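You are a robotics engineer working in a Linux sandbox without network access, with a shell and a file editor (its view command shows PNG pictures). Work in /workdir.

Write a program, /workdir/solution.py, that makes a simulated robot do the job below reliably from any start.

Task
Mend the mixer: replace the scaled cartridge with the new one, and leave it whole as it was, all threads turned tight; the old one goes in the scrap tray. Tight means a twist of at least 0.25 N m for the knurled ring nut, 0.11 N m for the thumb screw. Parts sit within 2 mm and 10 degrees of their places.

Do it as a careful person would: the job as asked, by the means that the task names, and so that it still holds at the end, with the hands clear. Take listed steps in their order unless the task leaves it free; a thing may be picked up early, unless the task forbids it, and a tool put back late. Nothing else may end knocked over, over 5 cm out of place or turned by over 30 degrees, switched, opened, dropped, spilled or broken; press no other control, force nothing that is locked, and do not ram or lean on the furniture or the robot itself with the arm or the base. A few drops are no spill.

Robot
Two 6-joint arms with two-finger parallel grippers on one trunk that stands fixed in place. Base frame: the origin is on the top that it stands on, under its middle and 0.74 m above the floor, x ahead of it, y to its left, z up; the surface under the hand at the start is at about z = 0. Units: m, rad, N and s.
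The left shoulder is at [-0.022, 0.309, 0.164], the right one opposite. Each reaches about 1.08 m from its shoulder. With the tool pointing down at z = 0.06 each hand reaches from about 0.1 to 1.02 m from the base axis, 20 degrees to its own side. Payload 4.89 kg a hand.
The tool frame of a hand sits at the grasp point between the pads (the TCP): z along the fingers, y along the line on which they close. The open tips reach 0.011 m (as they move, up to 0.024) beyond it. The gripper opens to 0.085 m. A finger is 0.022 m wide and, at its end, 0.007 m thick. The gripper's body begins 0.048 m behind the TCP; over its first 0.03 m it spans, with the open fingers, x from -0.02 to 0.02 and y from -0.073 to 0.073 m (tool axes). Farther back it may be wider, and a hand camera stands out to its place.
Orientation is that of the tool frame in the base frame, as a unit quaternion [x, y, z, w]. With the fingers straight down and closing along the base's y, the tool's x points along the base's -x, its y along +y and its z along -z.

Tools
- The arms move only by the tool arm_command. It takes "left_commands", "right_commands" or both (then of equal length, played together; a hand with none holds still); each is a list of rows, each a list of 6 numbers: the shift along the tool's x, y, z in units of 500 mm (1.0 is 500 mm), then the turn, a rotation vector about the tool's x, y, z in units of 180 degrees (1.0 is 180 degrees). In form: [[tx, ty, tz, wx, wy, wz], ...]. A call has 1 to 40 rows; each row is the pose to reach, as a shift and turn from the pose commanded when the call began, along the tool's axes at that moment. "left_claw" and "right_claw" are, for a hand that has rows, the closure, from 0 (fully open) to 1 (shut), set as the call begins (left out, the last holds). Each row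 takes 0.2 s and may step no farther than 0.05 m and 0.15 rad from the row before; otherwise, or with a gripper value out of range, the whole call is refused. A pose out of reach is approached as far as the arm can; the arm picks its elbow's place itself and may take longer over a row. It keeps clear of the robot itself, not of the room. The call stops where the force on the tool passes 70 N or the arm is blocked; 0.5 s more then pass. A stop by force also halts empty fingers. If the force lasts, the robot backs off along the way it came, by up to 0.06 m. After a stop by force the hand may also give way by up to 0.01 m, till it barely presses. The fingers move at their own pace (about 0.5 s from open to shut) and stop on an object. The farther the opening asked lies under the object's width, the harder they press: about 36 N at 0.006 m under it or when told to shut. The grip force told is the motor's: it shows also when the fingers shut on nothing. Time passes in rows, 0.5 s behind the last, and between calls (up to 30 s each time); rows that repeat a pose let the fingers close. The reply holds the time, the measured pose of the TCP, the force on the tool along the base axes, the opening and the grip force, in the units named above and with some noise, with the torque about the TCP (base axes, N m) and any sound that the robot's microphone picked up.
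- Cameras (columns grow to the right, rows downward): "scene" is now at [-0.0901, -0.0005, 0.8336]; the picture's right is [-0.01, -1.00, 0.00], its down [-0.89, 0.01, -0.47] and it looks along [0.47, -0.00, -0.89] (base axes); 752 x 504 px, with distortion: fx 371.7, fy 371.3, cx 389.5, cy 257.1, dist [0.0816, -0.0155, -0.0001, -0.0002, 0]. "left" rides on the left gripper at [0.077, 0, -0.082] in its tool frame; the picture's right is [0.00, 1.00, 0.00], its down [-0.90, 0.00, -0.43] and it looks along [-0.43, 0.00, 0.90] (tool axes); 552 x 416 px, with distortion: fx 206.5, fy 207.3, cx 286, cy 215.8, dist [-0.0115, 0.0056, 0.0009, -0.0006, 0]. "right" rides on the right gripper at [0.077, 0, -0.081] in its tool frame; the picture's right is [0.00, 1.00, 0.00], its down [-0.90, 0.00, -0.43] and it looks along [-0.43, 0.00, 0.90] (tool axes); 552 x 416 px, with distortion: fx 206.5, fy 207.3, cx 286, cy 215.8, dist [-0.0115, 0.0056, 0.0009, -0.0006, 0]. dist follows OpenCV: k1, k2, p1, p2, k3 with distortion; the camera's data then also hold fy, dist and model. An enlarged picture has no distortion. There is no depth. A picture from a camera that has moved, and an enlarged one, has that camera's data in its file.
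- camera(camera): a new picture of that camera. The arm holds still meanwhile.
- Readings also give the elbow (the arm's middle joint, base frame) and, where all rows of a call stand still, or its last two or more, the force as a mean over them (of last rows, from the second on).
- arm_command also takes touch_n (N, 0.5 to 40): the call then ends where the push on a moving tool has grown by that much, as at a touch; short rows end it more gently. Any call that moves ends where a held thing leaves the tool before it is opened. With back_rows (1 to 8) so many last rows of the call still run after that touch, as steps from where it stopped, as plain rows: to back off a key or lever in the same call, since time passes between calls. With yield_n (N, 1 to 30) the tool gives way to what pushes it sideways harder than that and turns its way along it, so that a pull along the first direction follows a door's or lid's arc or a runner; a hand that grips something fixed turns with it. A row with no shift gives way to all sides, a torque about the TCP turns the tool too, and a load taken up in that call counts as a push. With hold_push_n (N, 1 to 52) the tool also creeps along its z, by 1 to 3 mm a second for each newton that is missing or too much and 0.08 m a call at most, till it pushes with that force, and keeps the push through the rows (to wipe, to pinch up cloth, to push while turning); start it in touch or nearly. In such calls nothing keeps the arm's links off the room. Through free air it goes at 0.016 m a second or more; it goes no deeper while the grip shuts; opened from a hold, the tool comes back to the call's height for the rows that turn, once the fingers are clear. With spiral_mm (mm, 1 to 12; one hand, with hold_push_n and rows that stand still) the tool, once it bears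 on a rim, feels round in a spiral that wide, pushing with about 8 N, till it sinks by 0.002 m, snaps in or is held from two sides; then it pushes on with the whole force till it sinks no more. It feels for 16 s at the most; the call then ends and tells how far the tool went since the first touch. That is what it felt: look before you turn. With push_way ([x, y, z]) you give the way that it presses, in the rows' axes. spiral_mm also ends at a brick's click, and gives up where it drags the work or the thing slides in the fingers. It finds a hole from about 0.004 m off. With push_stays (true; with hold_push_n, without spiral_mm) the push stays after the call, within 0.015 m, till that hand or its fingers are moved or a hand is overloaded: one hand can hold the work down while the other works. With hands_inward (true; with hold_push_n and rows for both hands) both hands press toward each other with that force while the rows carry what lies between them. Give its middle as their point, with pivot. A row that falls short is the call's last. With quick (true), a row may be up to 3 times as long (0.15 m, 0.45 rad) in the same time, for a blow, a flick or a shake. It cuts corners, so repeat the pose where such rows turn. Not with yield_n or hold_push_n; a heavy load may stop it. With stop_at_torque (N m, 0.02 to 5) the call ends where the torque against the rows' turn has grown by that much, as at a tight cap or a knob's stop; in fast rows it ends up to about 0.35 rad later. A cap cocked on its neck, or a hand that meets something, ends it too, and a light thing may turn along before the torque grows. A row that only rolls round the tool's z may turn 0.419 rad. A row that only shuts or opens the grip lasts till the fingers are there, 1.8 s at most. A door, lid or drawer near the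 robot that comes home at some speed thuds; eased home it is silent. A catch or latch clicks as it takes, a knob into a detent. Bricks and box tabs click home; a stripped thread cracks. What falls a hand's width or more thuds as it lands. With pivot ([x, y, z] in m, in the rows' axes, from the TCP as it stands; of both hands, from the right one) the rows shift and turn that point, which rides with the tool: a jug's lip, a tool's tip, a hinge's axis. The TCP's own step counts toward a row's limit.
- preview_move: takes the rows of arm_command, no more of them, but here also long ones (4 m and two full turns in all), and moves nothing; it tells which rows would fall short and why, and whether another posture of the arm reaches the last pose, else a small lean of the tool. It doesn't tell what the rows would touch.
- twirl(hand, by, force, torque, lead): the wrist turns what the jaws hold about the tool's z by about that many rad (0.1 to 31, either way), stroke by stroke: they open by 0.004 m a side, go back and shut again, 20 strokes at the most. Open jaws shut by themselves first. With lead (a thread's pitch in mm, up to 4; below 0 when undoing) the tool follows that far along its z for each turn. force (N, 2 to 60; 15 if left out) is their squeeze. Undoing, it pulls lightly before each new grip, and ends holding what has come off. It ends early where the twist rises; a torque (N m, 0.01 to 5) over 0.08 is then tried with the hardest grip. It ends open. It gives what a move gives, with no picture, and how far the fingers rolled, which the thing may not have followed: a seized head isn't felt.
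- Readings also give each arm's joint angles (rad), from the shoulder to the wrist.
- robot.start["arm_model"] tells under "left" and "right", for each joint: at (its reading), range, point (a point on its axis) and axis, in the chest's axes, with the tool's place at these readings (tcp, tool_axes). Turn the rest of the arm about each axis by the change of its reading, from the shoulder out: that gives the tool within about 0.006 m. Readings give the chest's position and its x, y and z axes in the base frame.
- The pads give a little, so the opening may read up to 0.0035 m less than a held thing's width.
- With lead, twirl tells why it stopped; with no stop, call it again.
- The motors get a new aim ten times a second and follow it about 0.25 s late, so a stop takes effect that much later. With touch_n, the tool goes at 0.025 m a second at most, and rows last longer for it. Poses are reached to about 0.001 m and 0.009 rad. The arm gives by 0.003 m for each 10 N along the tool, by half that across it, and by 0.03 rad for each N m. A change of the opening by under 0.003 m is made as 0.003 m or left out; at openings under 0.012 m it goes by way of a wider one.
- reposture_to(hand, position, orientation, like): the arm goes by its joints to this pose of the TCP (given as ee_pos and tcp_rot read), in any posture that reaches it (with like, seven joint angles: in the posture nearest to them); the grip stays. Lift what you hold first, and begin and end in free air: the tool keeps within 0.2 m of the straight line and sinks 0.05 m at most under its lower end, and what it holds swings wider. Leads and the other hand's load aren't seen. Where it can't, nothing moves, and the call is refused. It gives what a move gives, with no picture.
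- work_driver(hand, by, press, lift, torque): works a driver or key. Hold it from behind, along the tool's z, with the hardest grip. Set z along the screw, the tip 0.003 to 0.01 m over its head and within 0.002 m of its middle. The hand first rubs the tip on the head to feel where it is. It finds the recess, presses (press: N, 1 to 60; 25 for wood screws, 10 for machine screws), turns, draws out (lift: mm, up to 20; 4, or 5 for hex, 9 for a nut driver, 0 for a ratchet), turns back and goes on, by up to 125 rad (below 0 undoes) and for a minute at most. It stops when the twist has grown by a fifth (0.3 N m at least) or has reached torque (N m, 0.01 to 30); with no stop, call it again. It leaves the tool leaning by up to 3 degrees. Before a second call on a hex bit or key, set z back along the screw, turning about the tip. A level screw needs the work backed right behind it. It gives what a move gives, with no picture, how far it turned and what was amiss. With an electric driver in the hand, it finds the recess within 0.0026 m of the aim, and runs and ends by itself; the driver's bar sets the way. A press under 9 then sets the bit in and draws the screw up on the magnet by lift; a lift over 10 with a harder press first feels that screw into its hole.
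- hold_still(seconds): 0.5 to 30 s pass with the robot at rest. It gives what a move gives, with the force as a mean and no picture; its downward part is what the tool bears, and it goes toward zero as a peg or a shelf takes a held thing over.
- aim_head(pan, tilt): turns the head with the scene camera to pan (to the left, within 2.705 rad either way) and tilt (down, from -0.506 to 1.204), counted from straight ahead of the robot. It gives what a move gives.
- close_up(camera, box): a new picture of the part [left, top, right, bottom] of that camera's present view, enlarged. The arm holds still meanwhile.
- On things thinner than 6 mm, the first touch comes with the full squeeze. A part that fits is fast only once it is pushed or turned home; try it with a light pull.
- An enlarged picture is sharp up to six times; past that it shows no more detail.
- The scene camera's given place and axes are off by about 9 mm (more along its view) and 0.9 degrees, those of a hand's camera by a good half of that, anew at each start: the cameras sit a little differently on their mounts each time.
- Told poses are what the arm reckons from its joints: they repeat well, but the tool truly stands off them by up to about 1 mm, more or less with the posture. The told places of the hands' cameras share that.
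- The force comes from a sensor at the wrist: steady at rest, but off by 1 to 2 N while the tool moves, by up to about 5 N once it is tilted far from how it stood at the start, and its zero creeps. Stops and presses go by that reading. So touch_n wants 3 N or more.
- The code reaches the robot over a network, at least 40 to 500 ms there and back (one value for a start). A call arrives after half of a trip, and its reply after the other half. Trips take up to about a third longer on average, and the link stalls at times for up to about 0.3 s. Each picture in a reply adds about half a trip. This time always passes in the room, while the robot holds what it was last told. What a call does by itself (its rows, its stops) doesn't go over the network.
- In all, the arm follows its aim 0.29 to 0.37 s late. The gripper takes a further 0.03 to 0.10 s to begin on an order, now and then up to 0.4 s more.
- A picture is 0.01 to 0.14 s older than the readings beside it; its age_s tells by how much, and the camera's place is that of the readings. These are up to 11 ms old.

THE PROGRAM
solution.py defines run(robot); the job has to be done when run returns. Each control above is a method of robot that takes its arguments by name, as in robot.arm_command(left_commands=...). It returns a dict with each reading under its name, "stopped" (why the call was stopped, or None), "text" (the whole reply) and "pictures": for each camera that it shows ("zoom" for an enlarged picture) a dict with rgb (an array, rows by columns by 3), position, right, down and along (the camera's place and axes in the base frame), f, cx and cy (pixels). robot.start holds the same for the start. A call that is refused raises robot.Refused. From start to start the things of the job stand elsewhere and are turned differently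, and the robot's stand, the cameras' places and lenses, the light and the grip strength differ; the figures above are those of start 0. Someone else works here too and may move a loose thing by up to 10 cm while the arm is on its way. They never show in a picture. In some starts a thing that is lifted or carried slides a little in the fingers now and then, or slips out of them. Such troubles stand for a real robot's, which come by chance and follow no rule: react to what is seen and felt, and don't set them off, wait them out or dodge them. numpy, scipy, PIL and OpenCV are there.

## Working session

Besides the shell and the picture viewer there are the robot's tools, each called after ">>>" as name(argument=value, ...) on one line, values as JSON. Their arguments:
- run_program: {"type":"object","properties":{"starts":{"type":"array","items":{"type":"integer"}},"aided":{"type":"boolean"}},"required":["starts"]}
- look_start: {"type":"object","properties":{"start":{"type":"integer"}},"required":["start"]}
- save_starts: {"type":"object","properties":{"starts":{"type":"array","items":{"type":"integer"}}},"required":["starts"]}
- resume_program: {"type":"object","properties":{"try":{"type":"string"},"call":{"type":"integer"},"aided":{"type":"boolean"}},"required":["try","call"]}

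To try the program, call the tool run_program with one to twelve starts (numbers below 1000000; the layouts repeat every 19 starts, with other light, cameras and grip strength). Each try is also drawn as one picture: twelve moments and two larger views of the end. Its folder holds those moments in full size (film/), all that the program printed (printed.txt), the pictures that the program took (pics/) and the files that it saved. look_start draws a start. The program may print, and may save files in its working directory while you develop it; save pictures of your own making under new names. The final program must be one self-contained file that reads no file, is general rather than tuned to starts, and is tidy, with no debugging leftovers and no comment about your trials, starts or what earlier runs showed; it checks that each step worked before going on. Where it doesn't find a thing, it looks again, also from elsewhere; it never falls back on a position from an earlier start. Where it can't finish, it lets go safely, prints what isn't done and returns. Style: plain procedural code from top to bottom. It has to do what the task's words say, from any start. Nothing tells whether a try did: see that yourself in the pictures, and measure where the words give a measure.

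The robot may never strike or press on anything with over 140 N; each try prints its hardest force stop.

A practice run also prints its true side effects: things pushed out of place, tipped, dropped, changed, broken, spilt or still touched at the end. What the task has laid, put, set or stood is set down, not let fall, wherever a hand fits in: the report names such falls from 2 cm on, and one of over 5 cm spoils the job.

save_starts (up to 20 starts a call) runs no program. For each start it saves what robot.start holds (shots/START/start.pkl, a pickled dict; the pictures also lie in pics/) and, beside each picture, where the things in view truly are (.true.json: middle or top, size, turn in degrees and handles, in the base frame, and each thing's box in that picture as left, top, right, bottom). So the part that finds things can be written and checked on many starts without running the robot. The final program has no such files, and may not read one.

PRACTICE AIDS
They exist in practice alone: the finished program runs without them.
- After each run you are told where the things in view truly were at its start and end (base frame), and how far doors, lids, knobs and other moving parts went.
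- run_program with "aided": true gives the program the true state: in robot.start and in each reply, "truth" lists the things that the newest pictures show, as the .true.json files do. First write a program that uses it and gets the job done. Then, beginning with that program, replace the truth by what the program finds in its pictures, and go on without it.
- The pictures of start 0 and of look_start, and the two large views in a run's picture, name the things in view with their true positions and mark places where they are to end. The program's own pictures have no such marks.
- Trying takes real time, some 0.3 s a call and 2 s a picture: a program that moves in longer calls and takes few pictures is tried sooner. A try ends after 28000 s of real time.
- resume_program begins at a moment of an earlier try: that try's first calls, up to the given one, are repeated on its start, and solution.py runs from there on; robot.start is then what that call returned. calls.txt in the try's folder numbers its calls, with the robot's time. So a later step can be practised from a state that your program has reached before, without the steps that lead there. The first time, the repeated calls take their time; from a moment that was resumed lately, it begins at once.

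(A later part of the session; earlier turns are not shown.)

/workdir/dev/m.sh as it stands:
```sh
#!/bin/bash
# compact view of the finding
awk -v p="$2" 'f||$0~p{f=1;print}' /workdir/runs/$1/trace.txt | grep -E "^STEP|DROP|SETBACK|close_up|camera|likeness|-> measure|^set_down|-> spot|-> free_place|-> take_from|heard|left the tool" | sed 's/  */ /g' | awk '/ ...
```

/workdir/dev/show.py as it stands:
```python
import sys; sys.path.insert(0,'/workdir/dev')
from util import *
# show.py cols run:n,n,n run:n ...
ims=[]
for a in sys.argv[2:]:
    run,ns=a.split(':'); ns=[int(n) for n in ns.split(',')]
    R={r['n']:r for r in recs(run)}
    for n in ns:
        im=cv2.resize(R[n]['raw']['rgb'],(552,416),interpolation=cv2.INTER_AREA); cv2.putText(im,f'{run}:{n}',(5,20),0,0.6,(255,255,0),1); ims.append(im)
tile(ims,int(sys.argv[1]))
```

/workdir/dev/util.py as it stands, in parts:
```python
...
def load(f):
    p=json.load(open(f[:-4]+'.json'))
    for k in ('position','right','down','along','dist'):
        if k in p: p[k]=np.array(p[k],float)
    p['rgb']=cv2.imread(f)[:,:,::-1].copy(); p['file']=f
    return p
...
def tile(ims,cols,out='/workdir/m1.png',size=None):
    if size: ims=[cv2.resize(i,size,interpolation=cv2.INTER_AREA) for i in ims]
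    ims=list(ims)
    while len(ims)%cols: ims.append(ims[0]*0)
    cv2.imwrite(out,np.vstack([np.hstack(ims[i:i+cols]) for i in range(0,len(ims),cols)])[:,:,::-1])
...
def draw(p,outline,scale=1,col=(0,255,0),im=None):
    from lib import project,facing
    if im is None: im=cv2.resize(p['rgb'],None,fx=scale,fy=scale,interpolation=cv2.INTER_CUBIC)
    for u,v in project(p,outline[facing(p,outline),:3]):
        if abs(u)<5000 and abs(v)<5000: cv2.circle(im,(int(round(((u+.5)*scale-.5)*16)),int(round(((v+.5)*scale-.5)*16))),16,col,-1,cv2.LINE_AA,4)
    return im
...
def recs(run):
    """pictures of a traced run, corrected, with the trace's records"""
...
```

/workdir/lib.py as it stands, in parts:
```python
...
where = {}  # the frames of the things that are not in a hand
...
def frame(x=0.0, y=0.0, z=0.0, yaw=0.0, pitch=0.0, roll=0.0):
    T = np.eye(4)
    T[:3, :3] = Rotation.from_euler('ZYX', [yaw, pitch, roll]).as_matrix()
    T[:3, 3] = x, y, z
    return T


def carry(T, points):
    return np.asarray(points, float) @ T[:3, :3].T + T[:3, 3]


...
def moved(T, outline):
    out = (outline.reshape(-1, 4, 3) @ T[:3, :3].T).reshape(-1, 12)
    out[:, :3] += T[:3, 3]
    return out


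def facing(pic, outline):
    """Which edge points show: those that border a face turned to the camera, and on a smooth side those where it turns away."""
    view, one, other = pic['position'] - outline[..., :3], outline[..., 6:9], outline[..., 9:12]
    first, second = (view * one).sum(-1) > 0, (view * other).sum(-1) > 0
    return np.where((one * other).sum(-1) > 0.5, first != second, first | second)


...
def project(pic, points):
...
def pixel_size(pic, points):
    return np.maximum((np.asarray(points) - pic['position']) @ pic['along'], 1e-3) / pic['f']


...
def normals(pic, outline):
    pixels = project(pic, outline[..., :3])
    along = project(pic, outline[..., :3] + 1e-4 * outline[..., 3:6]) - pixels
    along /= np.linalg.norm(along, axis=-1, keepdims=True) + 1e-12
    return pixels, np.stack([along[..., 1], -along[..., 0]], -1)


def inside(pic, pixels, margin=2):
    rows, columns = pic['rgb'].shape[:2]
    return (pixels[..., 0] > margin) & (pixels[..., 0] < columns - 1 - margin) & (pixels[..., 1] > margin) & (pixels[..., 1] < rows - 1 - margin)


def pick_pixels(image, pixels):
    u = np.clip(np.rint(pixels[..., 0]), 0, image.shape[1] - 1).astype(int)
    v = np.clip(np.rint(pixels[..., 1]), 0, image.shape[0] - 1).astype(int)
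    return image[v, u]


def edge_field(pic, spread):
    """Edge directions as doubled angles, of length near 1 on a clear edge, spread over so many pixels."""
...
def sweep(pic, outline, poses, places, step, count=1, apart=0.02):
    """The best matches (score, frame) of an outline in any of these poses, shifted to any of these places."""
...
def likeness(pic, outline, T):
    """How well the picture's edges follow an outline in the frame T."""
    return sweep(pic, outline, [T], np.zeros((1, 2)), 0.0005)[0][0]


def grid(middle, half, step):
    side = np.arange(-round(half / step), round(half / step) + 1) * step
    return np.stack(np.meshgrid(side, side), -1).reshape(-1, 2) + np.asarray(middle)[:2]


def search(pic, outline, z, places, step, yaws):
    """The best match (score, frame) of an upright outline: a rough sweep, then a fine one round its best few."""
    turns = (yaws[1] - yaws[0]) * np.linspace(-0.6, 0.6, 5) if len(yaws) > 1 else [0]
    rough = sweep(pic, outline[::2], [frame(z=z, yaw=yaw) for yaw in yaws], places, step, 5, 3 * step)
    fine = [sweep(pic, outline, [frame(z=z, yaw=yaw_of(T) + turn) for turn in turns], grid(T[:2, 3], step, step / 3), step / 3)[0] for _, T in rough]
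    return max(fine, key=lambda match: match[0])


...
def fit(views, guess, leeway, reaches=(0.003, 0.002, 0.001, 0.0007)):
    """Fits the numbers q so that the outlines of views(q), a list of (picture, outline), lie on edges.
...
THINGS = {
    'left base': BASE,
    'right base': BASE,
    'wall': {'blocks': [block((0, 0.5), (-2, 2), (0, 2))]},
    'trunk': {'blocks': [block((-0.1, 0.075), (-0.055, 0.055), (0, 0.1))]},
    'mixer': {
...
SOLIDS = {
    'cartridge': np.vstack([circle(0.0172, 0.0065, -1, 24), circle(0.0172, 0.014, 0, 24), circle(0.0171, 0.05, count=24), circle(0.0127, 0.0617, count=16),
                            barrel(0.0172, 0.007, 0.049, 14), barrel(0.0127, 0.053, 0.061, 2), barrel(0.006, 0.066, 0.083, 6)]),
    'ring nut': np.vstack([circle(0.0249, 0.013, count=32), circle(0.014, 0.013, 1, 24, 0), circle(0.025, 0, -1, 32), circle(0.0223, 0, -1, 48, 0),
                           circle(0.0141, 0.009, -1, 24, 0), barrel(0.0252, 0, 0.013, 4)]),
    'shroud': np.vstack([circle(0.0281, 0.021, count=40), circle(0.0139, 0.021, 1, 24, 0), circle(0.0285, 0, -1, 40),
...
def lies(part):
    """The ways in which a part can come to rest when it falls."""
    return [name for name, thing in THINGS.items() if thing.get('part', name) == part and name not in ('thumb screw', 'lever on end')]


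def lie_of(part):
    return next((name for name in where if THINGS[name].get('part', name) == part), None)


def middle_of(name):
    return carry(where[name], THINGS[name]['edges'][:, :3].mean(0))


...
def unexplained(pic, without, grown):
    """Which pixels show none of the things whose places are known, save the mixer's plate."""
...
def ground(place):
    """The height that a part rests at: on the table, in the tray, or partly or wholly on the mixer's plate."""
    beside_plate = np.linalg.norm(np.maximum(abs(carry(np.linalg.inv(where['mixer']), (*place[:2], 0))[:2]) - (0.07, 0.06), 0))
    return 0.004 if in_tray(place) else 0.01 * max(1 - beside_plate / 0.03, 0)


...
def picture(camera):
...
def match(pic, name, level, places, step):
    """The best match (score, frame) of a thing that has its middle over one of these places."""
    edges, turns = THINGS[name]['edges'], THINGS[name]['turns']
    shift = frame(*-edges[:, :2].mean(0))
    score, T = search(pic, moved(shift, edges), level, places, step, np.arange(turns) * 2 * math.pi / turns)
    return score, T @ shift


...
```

```bash
cd /workdir && python3 dev/show.py 3 035_start125:81,90,108 035_start127:$(grep -E "close_up|camera" runs/035_start127/trace.txt | awk '{print substr($1,2)}' | tail -12 | head -3 | paste -sd,); dev/m.sh 035_start127 'STEP put the old' 40;  dev/m.sh 035_start129 'STEP take off the ring' 30; dev/m.sh 035_start130 'STEP fit the ring' 60
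```

```text
STEP put the old cartridge in the scrap tray
 #143 camera scene scaled cartridge:[245 -80 215]y-90t0  -> spot True scrap tray <[258.5 205.9 0. ] yaw -90.0 tilt 0.0>  -> spot True new cartridge <[ 114.5 -270.1 0. ] yaw -0.0 tilt 0.0>
DROP old cartridge <[269.9 -15.7 199.6] yaw 119.5 tilt 0.5> []
 #146 t=378.4 arm n=3 claw=0.6 p=[281.5 32. 253.7] y=-117.3 F=[-0.2, 0.5, -0.1] Tz=0.01 w=0.0345 g=0.1 heard: thud, thud
 #151 camera scene   -> spot False 
 #154 camera left scaled cartridge:[287 -44 30]y-151t90  -> spot True old cartridge lying <[281.3 -40.8 0. ] yaw 117.0 tilt 0.0>
 #157  scaled cartridge:[287 -44 30]y-151t90 L0.1334 L0.5595   True old cartridge lying <[284. -36.9 17.2] yaw 118.3 tilt 1.2>
 -> take_from_table False 
align_camera right
 #161 camera right 
 #163 close_up right 
 #165 close_up right 
 #167 close_up right 
 #169 close_up right 
 -> align_camera <[245.1 -80.2 0. ] yaw 89.9 tilt 0.0> 
 -> take_from_table False 
 -> take_from_table False 
 -> take_from_table False 
 -> take_from_table False 
 -> take_from_table False 
STEP get the hands clear

STEP take off the ring nut
 #123 camera scene knurled ring nut:[ 295 -130 225]y73t0  -> spot True scrap tray <[314. 162. 0.] yaw -90.0 tilt 0.0>  -> spot False new cartridge <[361. -43.2 3.5] yaw 10.7 tilt 0.3>
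 -> free_place <[180. 40. 0.] yaw -159.0 tilt 0.0> 
set_down left
DROP ring nut <[ 289.4 -119.3 225.4] yaw 75.3 tilt 0.5> [('set_down', 'left')]
 SETBACK in set_down the ring nut slipped out of the fingers
 #131  knurled ring nut:[ 293 -125 183]y46t49 L0.2081  _on_mixer (<[ 296. -129.8 163. ] yaw 90.2 tilt 0.1>, 0.2081) 
 #134 camera scene knurled ring nut:[ 293 -125 183]y46t49  -> spot False 
 #137 camera left knurled ring nut:[ 293 -125 183]y46t49  -> spot False 
 #140 camera left knurled ring nut:[ 293 -125 183]y46t49  -> spot False 
 #143 camera left knurled ring nut:[ 293 -125 183]y46t49  -> spot False 
 #146 camera left knurled ring nut:[ 293 -125 183]y46t49  -> spot False 
 #150 camera left knurled ring nut:[ 293 -125 183]y46t49  -> spot False 
 #154 camera left knurled ring nut:[ 293 -125 183]y46t49  -> spot False 
 #158 camera left knurled ring nut:[ 293 -125 183]y46t49  -> spot False 
 #161 camera left knurled ring nut:[ 293 -125 183]y46t49  -> spot False 
 #164 camera left knurled ring nut:[ 293 -125 183]y46t49  -> spot False 
 #167  knurled ring nut:[ 293 -125 183]y46t49 L0.1457  _on_mixer (<[ 296.1 -129.8 161. ] yaw 90.2 tilt 0.1>, 0.1457) 
 #169  knurled ring nut:[ 293 -125 183]y46t49 L0.1138  _on_mixer (<[ 296. -129.8 163.4] yaw 90.2 tilt 0.0>, 0.1138) 
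 #171 camera scene knurled ring nut:[ 293 -125 183]y46t49  -> spot False 
 #174 camera left knurled ring nut:[ 293 -125 183]y46t49  -> spot False 
 #177 camera left knurled ring nut:[ 293 -125 183]y46t49  -> spot False 
 #180 camera left knurled ring nut:[ 293 -125 183]y46t49  -> spot False 
 #183 camera left knurled ring nut:[ 293 -125 183]y46t49  -> spot False 
 #187 camera left knurled ring nut:[ 293 -125 183]y46t49  -> spot False 
 #191 camera left knurled ring nut:[ 293 -125 183]y46t49  -> spot False 
 #195 camera left knurled ring nut:[ 293 -125 183]y46t49  -> spot False 
 #198 camera left knurled ring nut:[ 293 -125 183]y46t49  -> spot False 
 #201 camera left knurled ring nut:[ 293 -125 183]y46t49  -> spot False 

STEP fit the ring nut and turn it tight
 #169  knurled ring nut:[559 119 7]y-139t0 L0.8434 L0.2511 L0.4111   True ring nut <[559.4 119.1 0.1] yaw -0.7 tilt 0.0>
DROP ring nut <[559. 119.1 12.5] yaw -0.7 tilt 0.0> [('take_from_table', 'left', 'ring nut')]
 SETBACK in take_from_table the ring nut slipped out of the fingers
 #179 camera scene knurled ring nut:[559 119 7]y-137t0  -> spot True ring nut <[560. 122. 0.] yaw -0.0 tilt 0.0>
 #183  knurled ring nut:[559 119 7]y-137t0 L0.7868 L0.2579 L0.4938   True ring nut <[559.5 119.2 0. ] yaw -0.4 tilt 0.0>
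 #186  knurled ring nut:[559 119 7]y-137t0 L0.8533 L0.2308 L0.4167   True ring nut <[559.6 119.5 0. ] yaw -0.5 tilt 0.0>
 -> take_from_table True 
 #192 t=440.6 arm n=29 p=[550. 105.1 300.6] y=-130.3 F=[0.0, -0.4, 0.2] Tz=0.02 w=0.0 g=27.0 row 8: the held thing left the tool heard: thud
 SETBACK in slide_on the ring nut slipped out of the fingers
 #194 camera scene knurled ring nut:[769 81 7]y-95t180  -> spot False 
 #197 camera left knurled ring nut:[769 81 7]y-95t180  -> spot True ring nut upside down <[766. 84. 0.] yaw -0.0 tilt 0.0>
align_camera right
 #200 camera right knurled ring nut:[769 81 7]y-95t180
 #202 close_up right knurled ring nut:[769 81 7]y-95t180
 #204 close_up right knurled ring nut:[769 81 7]y-95t180
 #206 close_up right knurled ring nut:[769 81 7]y-95t180
 #208 close_up right knurled ring nut:[769 81 7]y-95t180
 -> align_camera <[ 245.8 -128.8 0. ] yaw 89.9 tilt 0.0>   -> spot True ring nut on edge <[738.5 70.3 0. ] yaw -120.0 tilt 0.0>  -> spot True ring nut on edge <[740.6 76.5 0. ] yaw 46.0 tilt 0.0>
 #213 camera left knurled ring nut:[769 81 7]y-95t180  -> spot False 
 #216 camera left knurled ring nut:[769 81 7]y-95t180  -> spot False 
 #219 camera left knurled ring nut:[769 81 7]y-95t180  -> spot False 
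 #223 camera left knurled ring nut:[769 81 7]y-95t180  -> spot False 
 #227 camera left knurled ring nut:[769 81 7]y-95t180  -> spot False 
 #231 camera left knurled ring nut:[769 81 7]y-95t180  -> spot False 
 #234 camera left knurled ring nut:[769 81 7]y-95t180  -> spot False 
 #237 camera left knurled ring nut:[769 81 7]y-95t180  -> spot False 
 #239  knurled ring nut:[769 81 7]y-95t180 L0.2249  _on_mixer (<[ 245. -129.9 160.9] yaw 90.2 tilt 0.1>, 0.2249) 
 #241 camera scene knurled ring nut:[769 81 7]y-95t180  -> spot False 
 #244 camera left knurled ring nut:[769 81 7]y-95t180  -> spot True ring nut upside down <[766. 82. 0.] yaw -0.0 tilt 0.0>  -> spot True ring nut on edge <[753.2 93.2 0. ] yaw -14.0 tilt 0.0>  -> spot True ring nut on ed
 #247 camera left knurled ring nut:[769 81 7]y-95t180  -> spot False 
 #250 camera left knurled ring nut:[769 81 7]y-95t180  -> spot False 
 #253 camera left knurled ring nut:[769 81 7]y-95t180  -> spot False 
 #257 camera left knurled ring nut:[769 81 7]y-95t180  -> spot False 
 #261 camera left knurled ring nut:[769 81 7]y-95t180  -> spot False 
 #265 camera left knurled ring nut:[769 81 7]y-95t180  -> spot False 
 #268 camera left knurled ring nut:[769 81 7]y-95t180  -> spot True ring nut on edge <[728.8 86.2 0. ] yaw 50.0 tilt 0.0>  -> spot False 
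 #271 camera left knurled ring nut:[769 81 7]y-95t180  -> spot False 
 #273  knurled ring nut:[769 81 7]y-95t180 L0.1868  _on_mixer (<[ 244.9 -129.9 162.3] yaw 90.2 tilt 0.1>, 0.1868) 
STEP get the hands clear
```

```bash
cd /workdir && python3 dev/show.py 3 035_start125:81,84,108 035_start127:157 035_start129:131,167 035_start130:197 035_start133:$(grep -E "close_up left" runs/035_start133/trace.txt | awk '{print substr($1,2)}' | tail -2 | paste -sd,); dev/m.sh 035_start133 'STEP fit the lever' 70
```

```text
STEP fit the lever
 #309  mixer lever:[ 213 -198 29]y159t172 L0.4719 L0.6880 L0.3478 L0.3054 L0.2702   True lever upside down <[ 185.1 -186.4 11.7] yaw 160.1 tilt 5.9>
 -> take_from_table True 
 -> free_place <[ 20. -220. 0.] yaw -171.5 tilt 0.0> 
set_down left
 #317  mixer lever:[ 52 -215 59]y-172t178  IH <[ 7.9 -0. 24.6] yaw -179.2 tilt 24.5> world <[ 19.9 -219.3 45.2] yaw -171.3 tilt 2.0>
 #324  mixer lever:[ 52 -215 13]y-171t180 L0.4003 L0.5739 L0.3055 L0.2494 L0.2829   True lever upside down <[ 21.4 -219.6 -0. ] yaw -170.9 tilt 0.0>
DROP lever upside down <[ 21.4 -219.4 7.9] yaw -170.9 tilt 0.0> [('take_from_table', 'left', 'lever')]
 SETBACK in take_from_table the lever upside down slipped out of the fingers
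 #333 camera scene mixer lever:[ 51 -214 13]y-169t180  -> spot True lever <[ 15.6 -214.4 0. ] yaw 13.0 tilt 0.0>
 #336  mixer lever:[ 51 -214 13]y-169t180 L0.6138 L0.7369 L0.5204 L0.4274 L0.4283   True lever upside down <[ 19.2 -221.5 -0. ] yaw -168.1 tilt 0.0>
 #340  mixer lever:[ 51 -214 13]y-169t180 L0.4250 L0.5626 L0.3321 L0.1873 L0.1944   True lever upside down <[ 19.4 -220.4 -0. ] yaw -169.2 tilt 0.0>
 -> take_from_table True 
 -> free_place <[400. 120. 0.] yaw 65.6 tilt 0.0> 
set_down left
 #349  mixer lever:[403 129 111]y92t90  IH <[ 7.4 -0.3 25.2] yaw 0.1 tilt 29.8> world <[398.4 117.2 79.8] yaw 65.6 tilt 89.7>
 -> take_from_table True 
 -> free_place <[420. 140. 0.] yaw 69.2 tilt 0.0> 
set_down left
 #362  mixer lever:[435 177 58]y-111t0  IH <[48.1 -0.1 95.6] yaw -0.0 tilt 29.7> world <[411.4 116. 66.8] yaw 69.0 tilt 89.8>
 #368  mixer lever:[434 177 13]y-111t0 L0.8247 L0.4403 L0.2786 L0.3731 L0.2952   True lever <[420.7 139.8 0. ] yaw 69.8 tilt 0.0>
 -> take_from_table True 
 #374  mixer lever:[247 -91 220]y-90t0  IH <[-0.2 -0.1 25. ] yaw -0.4 tilt 0.7> world <[ 246.9 -130.7 208.1] yaw 90.4 tilt 0.6>
 #380  mixer lever:[245 -90 186]y-90t3 L0.6553  _on_mixer (<[ 244.9 -129.7 176.2] yaw 90.3 tilt 0.0>, 0.6553) 
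STEP turn the thumb screw tight
 #382  thumb screw:[ 278 -229 11]y-124t90 L0.1426  _on_mixer (<[ 244.9 -129.8 200. ] yaw 90.4 tilt 0.0>, 0.1426) 
 #385 camera scene thumb screw:[ 278 -229 11]y-124t90  -> spot True thumb screw on edge <[ 289.8 -229.7 0. ] yaw 150.0 tilt 0.0>
 #388  thumb screw:[ 278 -229 11]y-124t90 L0.4425 L0.6937 L0.4803   True thumb screw on edge <[ 288.4 -235.6 1.5] yaw 146.1 tilt 1.5>
 -> take_from_table False 
align_camera right
 #391 camera right 
 #393 close_up right 
 #395 close_up right 
 #397 close_up right 
 #399 close_up right 
 -> align_camera <[ 246.2 -129.9 0. ] yaw 90.0 tilt 0.0> 
 -> take_from_table False 
 -> take_from_table False 
 -> take_from_table False 
 -> take_from_table False 
 -> take_from_table False 
 -> take_from_table False 
 -> take_from_table False 
STEP get the hands clear
```

View /workdir/m1.png

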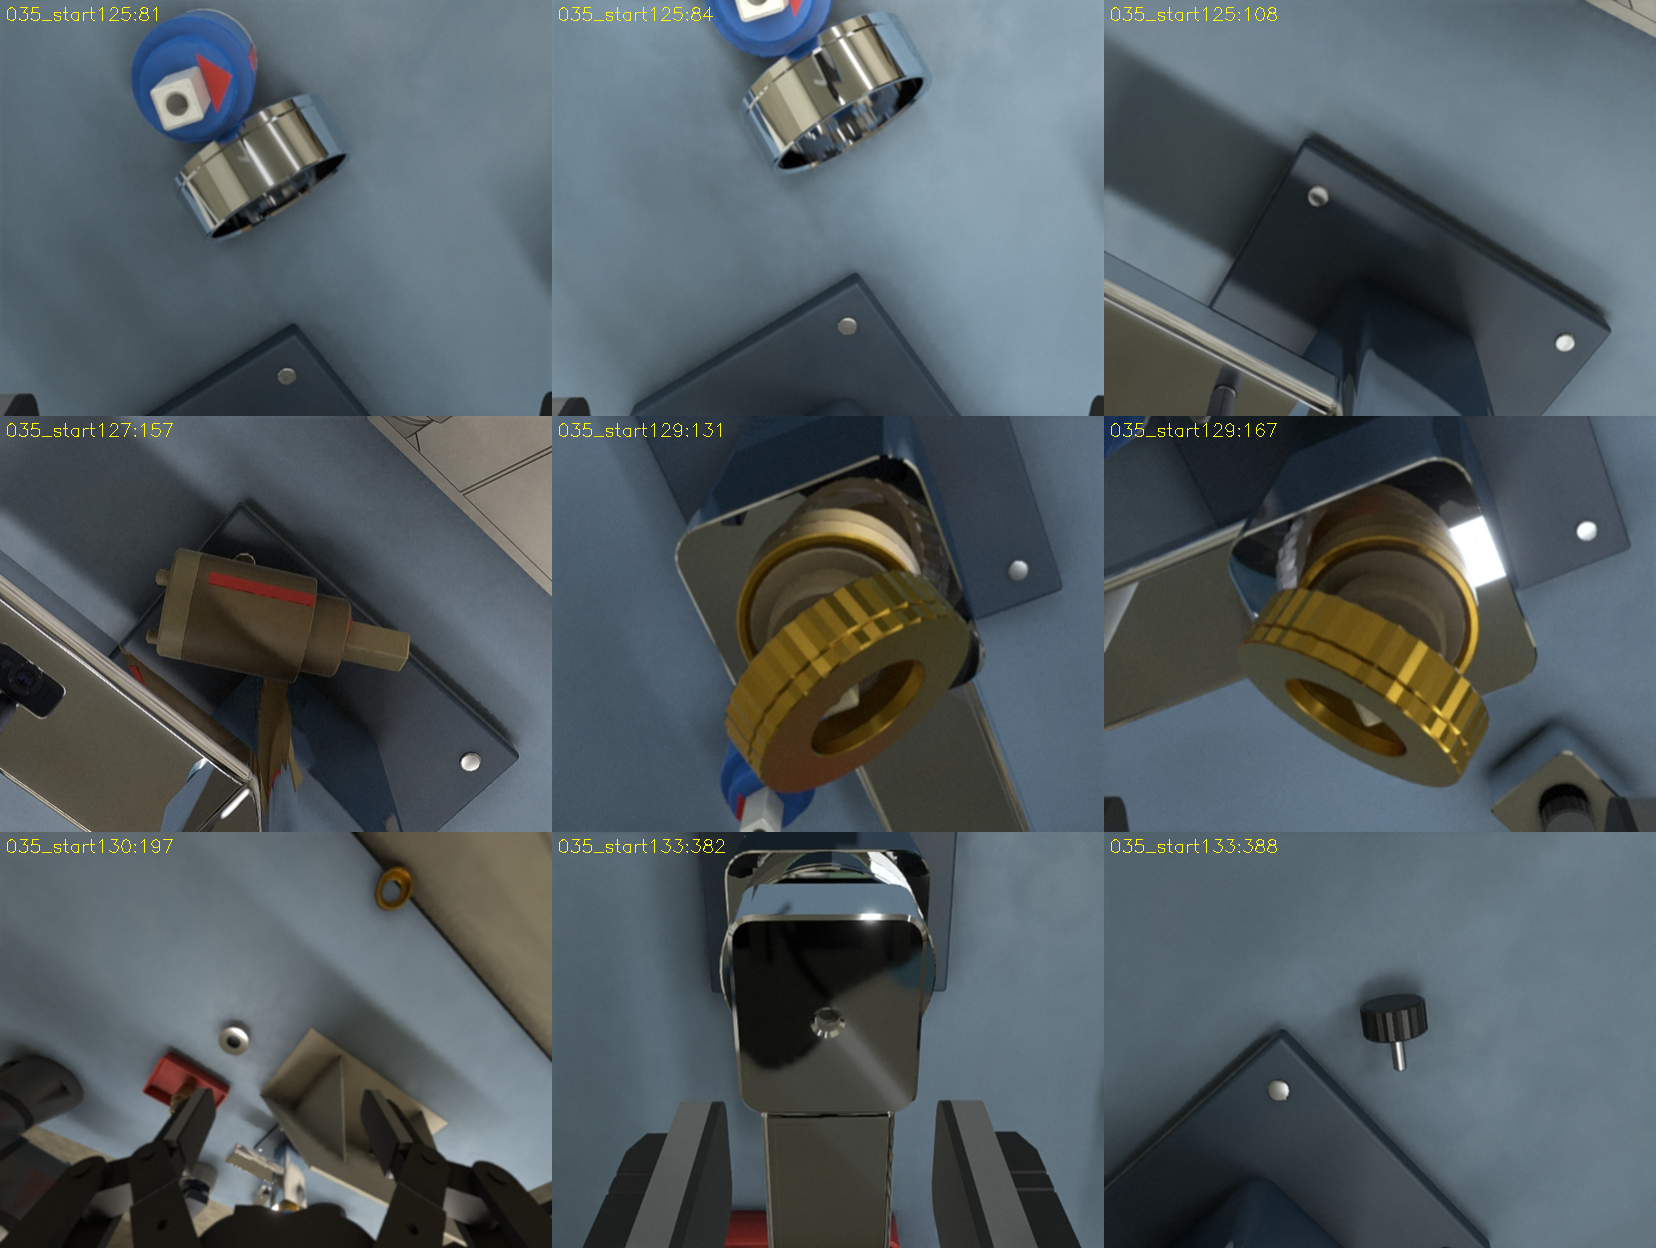

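```bash
cd /workdir && cat > dev/e27.py <<'EOF'
import sys,os,time,pickle; sys.path.insert(0,'/workdir/dev')
from util import *
import lib
from lib import *
TRUE={'ring nut':'knurled ring nut','lever':'mixer lever','thumb screw':'thumb screw','shroud':'chrome shroud','old cartridge':'scaled cartridge','new cartridge':'new cartridge'}
def cases(pats):
    for pat in pats:
      for d in sorted(glob.glob('/workdir/runs/'+pat)):
        run=d.split('/')[-1]
        try: R=recs(run)
        except Exception as e: continue
        for r in R:
            if r['caller'] and r['caller'][0]=='measure' and 'seen' in r:
                part=r['caller'][2]
                names=[n for n in r['where'] if n.startswith(part)]
                if not names or any(n not in THINGS for n in r['where']): continue
                where.clear(); where.update(r['where'])
                t=r['true'].get(TRUE[part]); middle=middle_of(names[0])
                d=np.linalg.norm(np.array(t['centre'])[:2]-middle[:2]) if t and t['centre'][2]<0.1 else 1
                yield run,r,part,names[0],middle,t,d
if __name__=='__main__':
    out=[]
    for k,(run,r,part,thought,middle,t,d) in enumerate(cases(['03[3-5]*'])):
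        if k%2!=int(sys.argv[1]): continue
        pic=dict(r['pic']); level=ground(middle)
        leeway = [0.003, 0.003, 0.004, 0.3, 0.1, 0.1] if level else [0.003, 0.003, 0.0003, 0.3, 0.001, 0.001]
        if d>0.02: pic['marked']=unexplained(pic,[thought],0.002)
        fits=[]
        for name in lies(part):
            edges = THINGS[name]['edges']
            T = match(pic, name, level, grid(middle, 0.027, 0.003), 0.003)[1]
            if name.endswith('cartridge'):
                T = search(pic, edges, level, grid(T[:2, 3], 0.003, 0.003), 0.003, np.radians(np.arange(0, 90, 6)))[1]
            T = T @ frame(*fit(lambda q: [(pic, moved(T @ frame(*q), edges))], [0] * 6, leeway, (0.002, 0.001, 0.001, 0.0007, 0.0005))[0])
            fits.append((name,T,likeness(pic,edges,T)))
        out.append((run,r['n'],part,thought,t,d,fits))
    pickle.dump(out,open(f'/tmp/cases{sys.argv[1]}.pkl','wb')); print(len(out))
EOF
(python3 dev/e27.py 0 & python3 dev/e27.py 1; wait)
```

```text
122
123
```

```bash
cd /workdir && cat > dev/e28.py <<'EOF'
import sys,os,time,pickle; sys.path.insert(0,'/workdir/dev')
from e27 import *
C=pickle.load(open('/tmp/cases0.pkl','rb'))+pickle.load(open('/tmp/cases1.pkl','rb'))
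C={(c[0],c[1]):c for c in C}
def raw(pic,edges,T):
    field=edge_field(pic,max(1.0,0.0005/pixel_size(pic,T[:3,3])))
    rows=moved(T,edges); rows=rows[facing(pic,rows)]
    pixels,across=normals(pic,rows)
    d=(across[:,0]-1j*across[:,1])**2
    m=(pick_pixels(field,pixels)*d).real*inside(pic,pixels)
    return m,d,pixels/ (0.001/pixel_size(pic,T[:3,3]))
out=[]
for run,r,part,thought,middle,t,d in cases(['03[3-5]*']):
    c=C[run,r['n']]; pic=dict(r['pic'])
    if d>0.02: pic['marked']=unexplained(pic,[thought],0.002)
    out.append((run,r['n'],part,t,d,[(name,T,*raw(pic,THINGS[name]['edges'],T)) for name,T,_ in c[6]]))
pickle.dump(out,open('/tmp/raw.pkl','wb'))
EOF
python3 dev/e28.py; cat > dev/e29.py <<'EOF'
import pickle,numpy as np,sys
sys.path.insert(0,'/workdir')
from lib import THINGS,carry
O=pickle.load(open('/tmp/raw.pkl','rb'))
def plain(m,d,p): return m.mean()
def bal(m,d,p,k=2):
    w=1/(np.maximum((d[:,None]*d.conj()).real,0)**k).sum(1); return (w*m).sum()/w.sum()
def bal0(m,d,p):
    w=1/((1+(d[:,None]*d.conj()).real)**2).sum(1); return (w*m).sum()/w.sum()
def worst(m,d,p):
    w=(1+(np.exp(1j*np.arange(8)*np.pi/4)[:,None]*d.conj()).real)**2
    return ((w*m).sum(1)/w.sum(1)).min()
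def dens(m,d,p):
    w=1/np.exp(-0.5*((p[:,None]-p)**2).sum(-1)/4**2).sum(1); return (w*m).sum()/w.sum()
def both(m,d,p):
    w=1/np.exp(-0.5*((p[:,None]-p)**2).sum(-1)/4**2).sum(1); w=w/(w*(1+(d[:,None]*d.conj()).real)**2).sum(1); return (w*m).sum()/w.sum()
def rightlie(name,t):
    k=t['tilt']; w=name.replace(THINGS[name].get('part',name),'').strip()
    return {'':k<12,'upside down':k>168,'on its screw':k>168,'on edge':80<k<100,'lying':(80<k<100) if 'cart' in name else 50<k<70,'on its left':80<k<100,'on its right':80<k<100}[w]
for f in (plain,bal,bal0,worst,dens,both):
    pos=[];neg=[];mar=[]
    for run,n,part,t,d,fits in O:
        s=[(f(*x[2:]),x[0]) for x in fits]
        if d>0.06: neg.append((round(max(s)[0],2),run[-3:],n,max(s)[1]))
        elif d<0.02 and not (part=='lever' and t['centre'][2]>0.05):
            good=[x for x in s if rightlie(x[1],t)]; bad=[x for x in s if not rightlie(x[1],t)]
            if good:
                pos.append((round(max(good)[0],2),run[-3:],n,max(good)[1]))
                if bad: mar.append((round(max(good)[0]-max(bad)[0],2),run[-3:],n,max(good)[1],max(bad)[1]))
    print(f.__name__,len(pos),len(neg)); 
    fm=lambda L:'; '.join(' '.join(map(str,x)) for x in L)
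    print(' pos',fm(sorted(pos)[:8])); print(' neg',fm(sorted(neg)[::-1][:7])); print(' mar',fm(sorted(mar)[:5]))
EOF
python3 dev/e29.py
```

```text
plain 201 21
 pos 0.42 109 96 shroud on edge; 0.51 125 166 new cartridge; 0.55 109 100 shroud on edge; 0.56 133 340 lever upside down; 0.57 110 101 shroud on edge; 0.57 110 277 shroud upside down; 0.57 126 129 new cartridge; 0.57 132 282 lever upside down
 neg 0.54 109 215 lever on its right; 0.51 125 108 shroud on edge; 0.38 128 161 shroud on edge; 0.31 128 155 shroud on edge; 0.25 125 99 shroud on edge; 0.25 109 219 lever on its right; 0.24 128 140 shroud on edge
 mar 0.03 132 278 lever upside down lever; 0.06 110 277 shroud upside down shroud; 0.08 133 241 shroud upside down shroud; 0.1 132 68 lever upside down lever; 0.1 132 282 lever upside down lever
bal 201 21
 pos 0.3 109 96 shroud on edge; 0.49 109 100 shroud on edge; 0.49 110 107 shroud on edge; 0.51 125 166 new cartridge; 0.55 127 157 old cartridge lying; 0.55 134 167 new cartridge lying; 0.56 110 277 shroud upside down; 0.56 133 340 lever upside down
 neg 0.59 125 108 shroud on edge; 0.42 109 215 lever on its left; 0.41 109 219 lever on its left; 0.3 128 161 shroud on edge; 0.21 128 112 shroud on edge; 0.15 128 155 shroud on edge; 0.13 125 105 shroud on edge
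 mar 0.05 132 278 lever upside down lever; 0.06 132 68 lever upside down lever; 0.07 110 277 shroud upside down shroud; 0.07 133 66 lever upside down lever; 0.08 132 282 lever upside down lever
bal0 201 21
 pos 0.33 109 96 shroud on edge; 0.52 125 166 new cartridge; 0.54 134 167 new cartridge lying; 0.55 109 100 shroud on edge; 0.56 110 277 shroud upside down; 0.56 133 340 lever upside down; 0.57 110 101 shroud on edge; 0.57 110 295 shroud on edge
 neg 0.64 125 108 shroud on edge; 0.5 109 215 lever on its right; 0.39 109 219 lever on its left; 0.35 128 161 shroud on edge; 0.19 128 112 shroud on edge; 0.17 128 155 shroud on edge; 0.16 125 99 shroud on edge
 mar 0.05 132 278 lever upside down lever; 0.06 132 68 lever upside down lever; 0.07 110 277 shroud upside down shroud; 0.07 132 282 lever upside down lever; 0.08 133 66 lever upside down lever
worst 201 21
 pos 0.21 109 96 shroud on edge; 0.39 125 166 new cartridge; 0.4 134 163 new cartridge lying; 0.42 110 104 shroud on edge; 0.42 134 167 new cartridge lying; 0.45 133 271 shroud on edge; 0.46 132 382 thumb screw on edge; 0.47 132 237 lever upside down
 neg 0.47 125 108 shroud on edge; 0.31 128 161 shroud on edge; 0.19 109 219 lever on its left; 0.15 109 215 lever on its left; 0.09 128 118 shroud on edge; 0.08 115 141 ring nut on edge; 0.05 128 137 shroud
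 mar -0.04 132 68 lever upside down lever; 0.01 132 278 lever upside down lever; 0.03 132 237 lever upside down lever; 0.05 133 241 shroud upside down shroud; 0.07 110 277 shroud upside down shroud
dens 201 21
 pos 0.42 109 96 shroud on edge; 0.46 133 340 lever upside down; 0.5 125 166 new cartridge; 0.51 133 324 lever upside down; 0.54 132 237 lever upside down; 0.54 132 282 lever upside down; 0.55 110 277 shroud upside down; 0.56 134 167 new cartridge lying
 neg 0.37 125 108 shroud on edge; 0.32 128 161 shroud on edge; 0.26 109 215 lever; 0.21 125 105 shroud on edge; 0.2 128 155 shroud on edge; 0.2 109 219 lever; 0.17 128 140 shroud on edge
 mar 0.02 110 277 shroud upside down shroud; 0.02 132 278 lever upside down lever; 0.04 112 194 lever lever upside down; 0.04 133 241 shroud upside down shroud; 0.06 122 205 lever lever upside down
both 201 21
 pos 0.35 109 96 shroud on edge; 0.44 133 340 lever upside down; 0.47 133 324 lever upside down; 0.5 132 237 lever upside down; 0.51 125 166 new cartridge; 0.52 132 282 lever upside down; 0.53 110 277 shroud upside down; 0.56 134 167 new cartridge lying
 neg 0.53 125 108 shroud on edge; 0.43 109 219 lever on its left; 0.32 128 161 shroud on edge; 0.23 109 215 lever on its right; 0.21 128 112 shroud on edge; 0.16 128 118 shroud on edge; 0.13 125 105 shroud on edge
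 mar 0.0 112 194 lever lever upside down; 0.02 110 277 shroud upside down shroud; 0.04 132 278 lever upside down lever; 0.04 133 241 shroud upside down shroud; 0.06 122 205 lever lever upside down
```

```bash
cd /workdir && cat > dev/e30.py <<'EOF'
import sys,os,time,pickle; sys.path.insert(0,'/workdir/dev')
from e27 import *
def askew(pic, part, middle, levels, half=0.027):
    edges = SOLIDS['cartridge' if 'cartridge' in part else part]
    centred = frame(z=-edges[:, 2].max() / 2)
    poses = []
    for pitch in np.radians(np.arange(0, 181, 15)):
        T = frame(pitch=-pitch) @ centred
        low = carry(T, edges[:, :3])[:, 2].min()
        poses += [frame(z=level - low, yaw=yaw) @ T for level in levels for yaw in np.linspace(0, 2 * math.pi, 1 + int(24 * math.sin(pitch)), endpoint=False)]
    fits = []
    for s, T in sweep(pic, edges[::2], poses, grid(middle, half, 0.003), 0.004, 4, 0.004):
        T = T @ frame(*fit(lambda q: [(pic, moved(T @ frame(*q), edges))], [0] * 6, [0.003, 0.003, 0.003, 0.001, 0.15, 0.15], (0.003, 0.002, 0.001, 0.001, 0.0007, 0.0005))[0])
        fits.append((likeness(pic, edges, T), s, T))
    return max(fits, key=lambda e: e[0]), edges
if __name__=='__main__':
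  ims=[]
  for a in sys.argv[1:]:
    run,n,part=a.split(':'); r={r['n']:r for r in recs(run)}[int(n)]; pic=r['pic']; t=r['true'].get(TRUE[part])
    where.clear(); where.update(r['where'])
    top=r['caller'][0]=='measure_on_mixer'
    middle=where['mixer'][:3,3] if top else middle_of(lie_of(part))
    t0=time.time()
    (s,s0,T),edges=askew(pic,part,middle,(0.155,0.165,0.175) if top else (ground(middle),),0.018 if top else 0.027)
    print(a,round(s,2),round(s0,2),carry(T,(0,0,edges[:,2].max()/2)).round(4),round(math.degrees(math.acos(T[2,2]))),t and (t['centre'],t['tilt']),round(time.time()-t0,1))
    ims.append(draw(pic,moved(T,edges)))
  tile(ims,3,size=(552,416))
EOF
python3 dev/e30.py 035_start125:81:shroud 035_start125:84:shroud 035_start125:87:shroud "035_start129:131:ring nut" "035_start129:167:ring nut" "035_start129:169:ring nut" "035_start130:239:ring nut" "035_start130:239:shroud" "035_start127:157:old cartridge"
```

```text
035_start125:81:shroud 0.31 0.33 [ 0.1636 -0.1297  0.0293] 78 ([0.153, -0.116, 0.03], 114) 3.4
035_start125:84:shroud 0.52 0.35 [ 0.1991 -0.0725  0.029 ] 67 ([0.153, -0.116, 0.03], 114) 5.0
035_start125:87:shroud 0.31 0.28 [ 0.1457 -0.0913  0.0293] 104 ([0.153, -0.116, 0.03], 114) 4.2
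035_start129:131:ring nut 0.28 0.45 [ 0.2967 -0.1259  0.1676] 158 ([0.293, -0.125, 0.183], 49) 2.9
035_start129:167:ring nut 0.65 0.47 [ 0.2907 -0.1243  0.178 ] 49 ([0.293, -0.125, 0.183], 49) 3.2
035_start129:169:ring nut 0.64 0.47 [ 0.2913 -0.1241  0.1784] 49 ([0.293, -0.125, 0.183], 49) 3.3
035_start130:239:ring nut 0.35 0.41 [ 0.2537 -0.1308  0.1759] 133 ([0.769, 0.081, 0.007], 180) 3.0
035_start130:239:shroud 0.29 0.32 [ 0.2586 -0.1443  0.1852] 106 ([0.42, 0.14, 0.011], 0) 4.0
035_start127:157:old cartridge 0.29 0.39 [ 0.2633 -0.0422  0.0434] 134 ([0.287, -0.044, 0.03], 90) 6.5
```

View /workdir/m1.png

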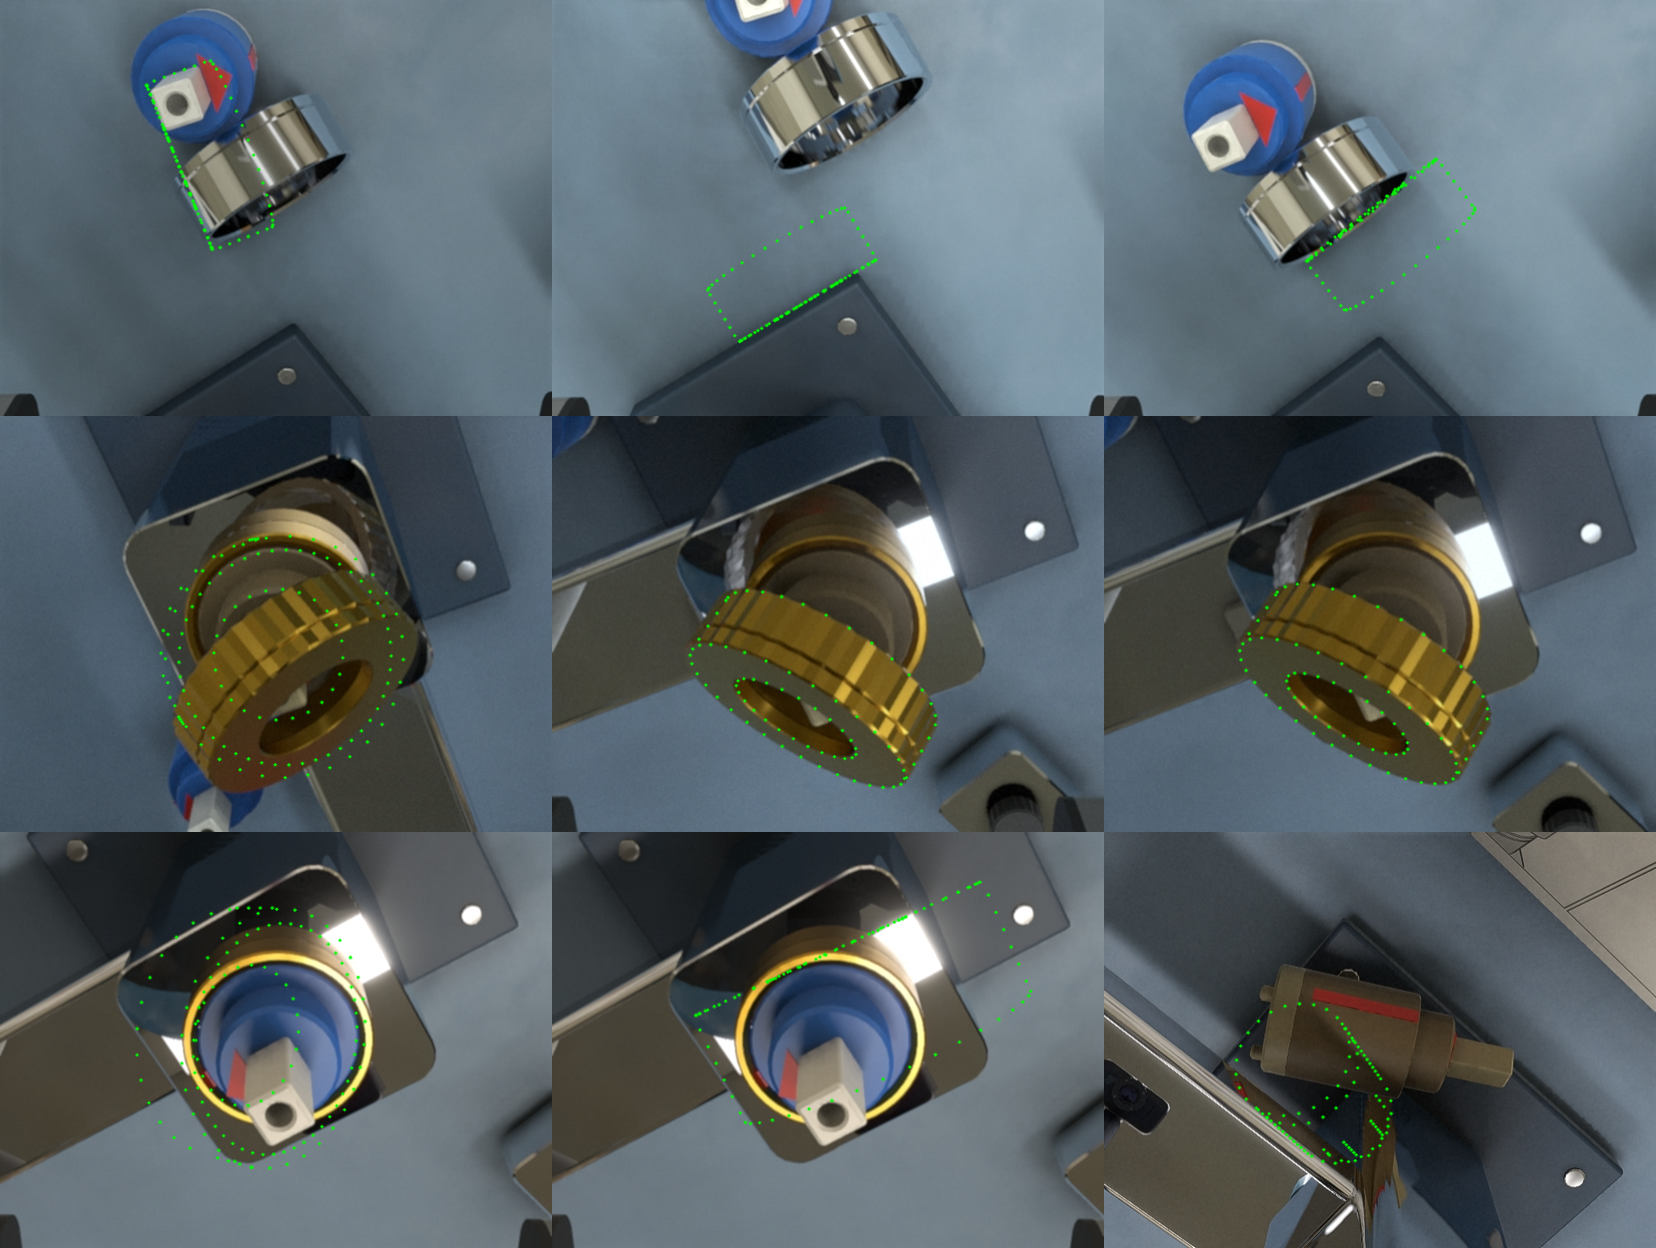

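```bash
cd /workdir && cat > dev/e30.py <<'EOF'
import sys,os,time,pickle; sys.path.insert(0,'/workdir/dev')
from e27 import *
def thinned(pic, outline, T, gap=0.002):
    """The edge points that show, without those that crowd others in the picture."""
    outline = outline[facing(pic, moved(T, outline))]
    cells = np.floor(project(pic, carry(T, outline[:, :3])) * pixel_size(pic, T[:3, 3]) / gap)
    return outline[np.unique(cells, axis=0, return_index=True)[1]]
def sweep2(pic, outline, poses, places, step):
    places = np.c_[places, np.zeros(len(places))]
    field = edge_field(pic, max(1.0, step / np.median(pixel_size(pic, places + poses[0][:3, 3]))))
    scores = np.zeros((len(poses), len(places)))
    for i, T in enumerate(poses):
        edges = moved(T, outline)
        mid = edges.copy(); mid[:, :3] += places.mean(0)
        sh = facing(pic, mid)
        p = project(pic, mid[:, :3]) * pixel_size(pic, mid[0, :3])
        w = 1 / (0.01+np.exp(-0.5 * ((p[:, None] - p[sh]) ** 2).sum(-1) / SIG ** 2).sum(1))
        w = np.minimum(w, w[sh].max())
        rows = np.repeat(edges[None], len(places), 0)
        rows[..., :3] += places[:, None]
        shown = facing(pic, rows) * w
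        pixels, across = normals(pic, rows)
        match = (pick_pixels(field, pixels) * (across[..., 0] - 1j * across[..., 1]) ** 2).real
        scores[i] = (match * shown * inside(pic, pixels)).sum(1) / shown.sum(1)
    i, j = np.unravel_index(np.argmax(scores), scores.shape)
    return scores[i, j], frame(*places[j]) @ poses[i]
SIG=0.003; STEP=float(os.environ.get('STEP',0.003))
def askew(pic, part, middle, levels, half=0.027):
    edges = SOLIDS['cartridge' if 'cartridge' in part else part]
    centred = frame(z=-edges[:, 2].max() / 2)
    fits = []
    for pitch in np.radians(np.arange(0, 181, 15)):
        T = frame(pitch=-pitch) @ centred
        low = carry(T, edges[:, :3])[:, 2].min()
        poses = [frame(z=level - low, yaw=yaw) @ T for level in levels for yaw in np.linspace(0, 2 * math.pi, 1 + int(32 * math.sin(pitch)), endpoint=False)]
        s, T = sweep2(pic, edges[::2], poses, grid(middle, half, 0.003), STEP)
        for reach in (0.004,0.002):
            T = T @ frame(*fit(lambda q: [(pic, moved(T @ frame(*q), edges))], [0] * 6, [0.003, 0.003, 0.003, 0.001, 0.15, 0.15], (reach, 0.002, 0.001, 0.0007, 0.0005))[0])
        fits.append((sweep2(pic, edges, [T], np.zeros((1,2)),0.0005)[0], s, T))
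    return max(fits, key=lambda e: e[0]), edges
if __name__=='__main__':
  ims=[]
  for a in sys.argv[1:]:
    run,n,part=a.split(':'); r={r['n']:r for r in recs(run)}[int(n)]; pic=r['pic']; t=r['true'].get(TRUE[part])
    where.clear(); where.update(r['where'])
    top=r['caller'][0]=='measure_on_mixer'
    middle=where['mixer'][:3,3] if top else middle_of(lie_of(part))
    t0=time.time()
    (s,s0,T),edges=askew(pic,part,middle,(0.155,0.165,0.175) if top else (ground(middle),),0.018 if top else 0.027)
    print(a,round(s,2),round(s0,2),carry(T,(0,0,edges[:,2].max()/2)).round(4),round(math.degrees(math.acos(T[2,2]))),t and (t['centre'],t['tilt']),round(time.time()-t0,1))
    ims.append(draw(pic,moved(T,edges)))
  tile(ims,3,size=(552,416))
EOF
python3 dev/e30.py 035_start125:81:shroud 035_start125:84:shroud 035_start125:87:shroud "035_start129:131:ring nut" "035_start129:167:ring nut" "035_start129:169:ring nut" "035_start130:239:ring nut" "035_start130:239:shroud" "035_start127:157:old cartridge"
```

```text
035_start125:81:shroud 0.51 0.32 [ 0.1503 -0.1158  0.0281] 68 ([0.153, -0.116, 0.03], 114) 6.0
035_start125:84:shroud 0.38 0.28 [ 0.1502 -0.1153  0.0282] 67 ([0.153, -0.116, 0.03], 114) 5.7
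035_start125:87:shroud 0.45 0.27 [ 0.1486 -0.115   0.0295] 65 ([0.153, -0.116, 0.03], 114) 5.6
035_start129:131:ring nut 0.33 0.41 [ 0.2899 -0.1417  0.1879] 49 ([0.293, -0.125, 0.183], 49) 5.4
035_start129:167:ring nut 0.71 0.47 [ 0.2921 -0.1246  0.1803] 49 ([0.293, -0.125, 0.183], 49) 5.8
035_start129:169:ring nut 0.65 0.47 [ 0.2919 -0.1245  0.1799] 49 ([0.293, -0.125, 0.183], 49) 7.0
035_start130:239:ring nut 0.34 0.34 [ 0.2523 -0.1373  0.1809] 62 ([0.769, 0.081, 0.007], 180) 4.9
035_start130:239:shroud 0.32 0.33 [ 0.2583 -0.1376  0.194 ] 18 ([0.42, 0.14, 0.011], 0) 5.7
035_start127:157:old cartridge 0.67 0.3 [ 0.2876 -0.041   0.0384] 90 ([0.287, -0.044, 0.03], 90) 10.3
```

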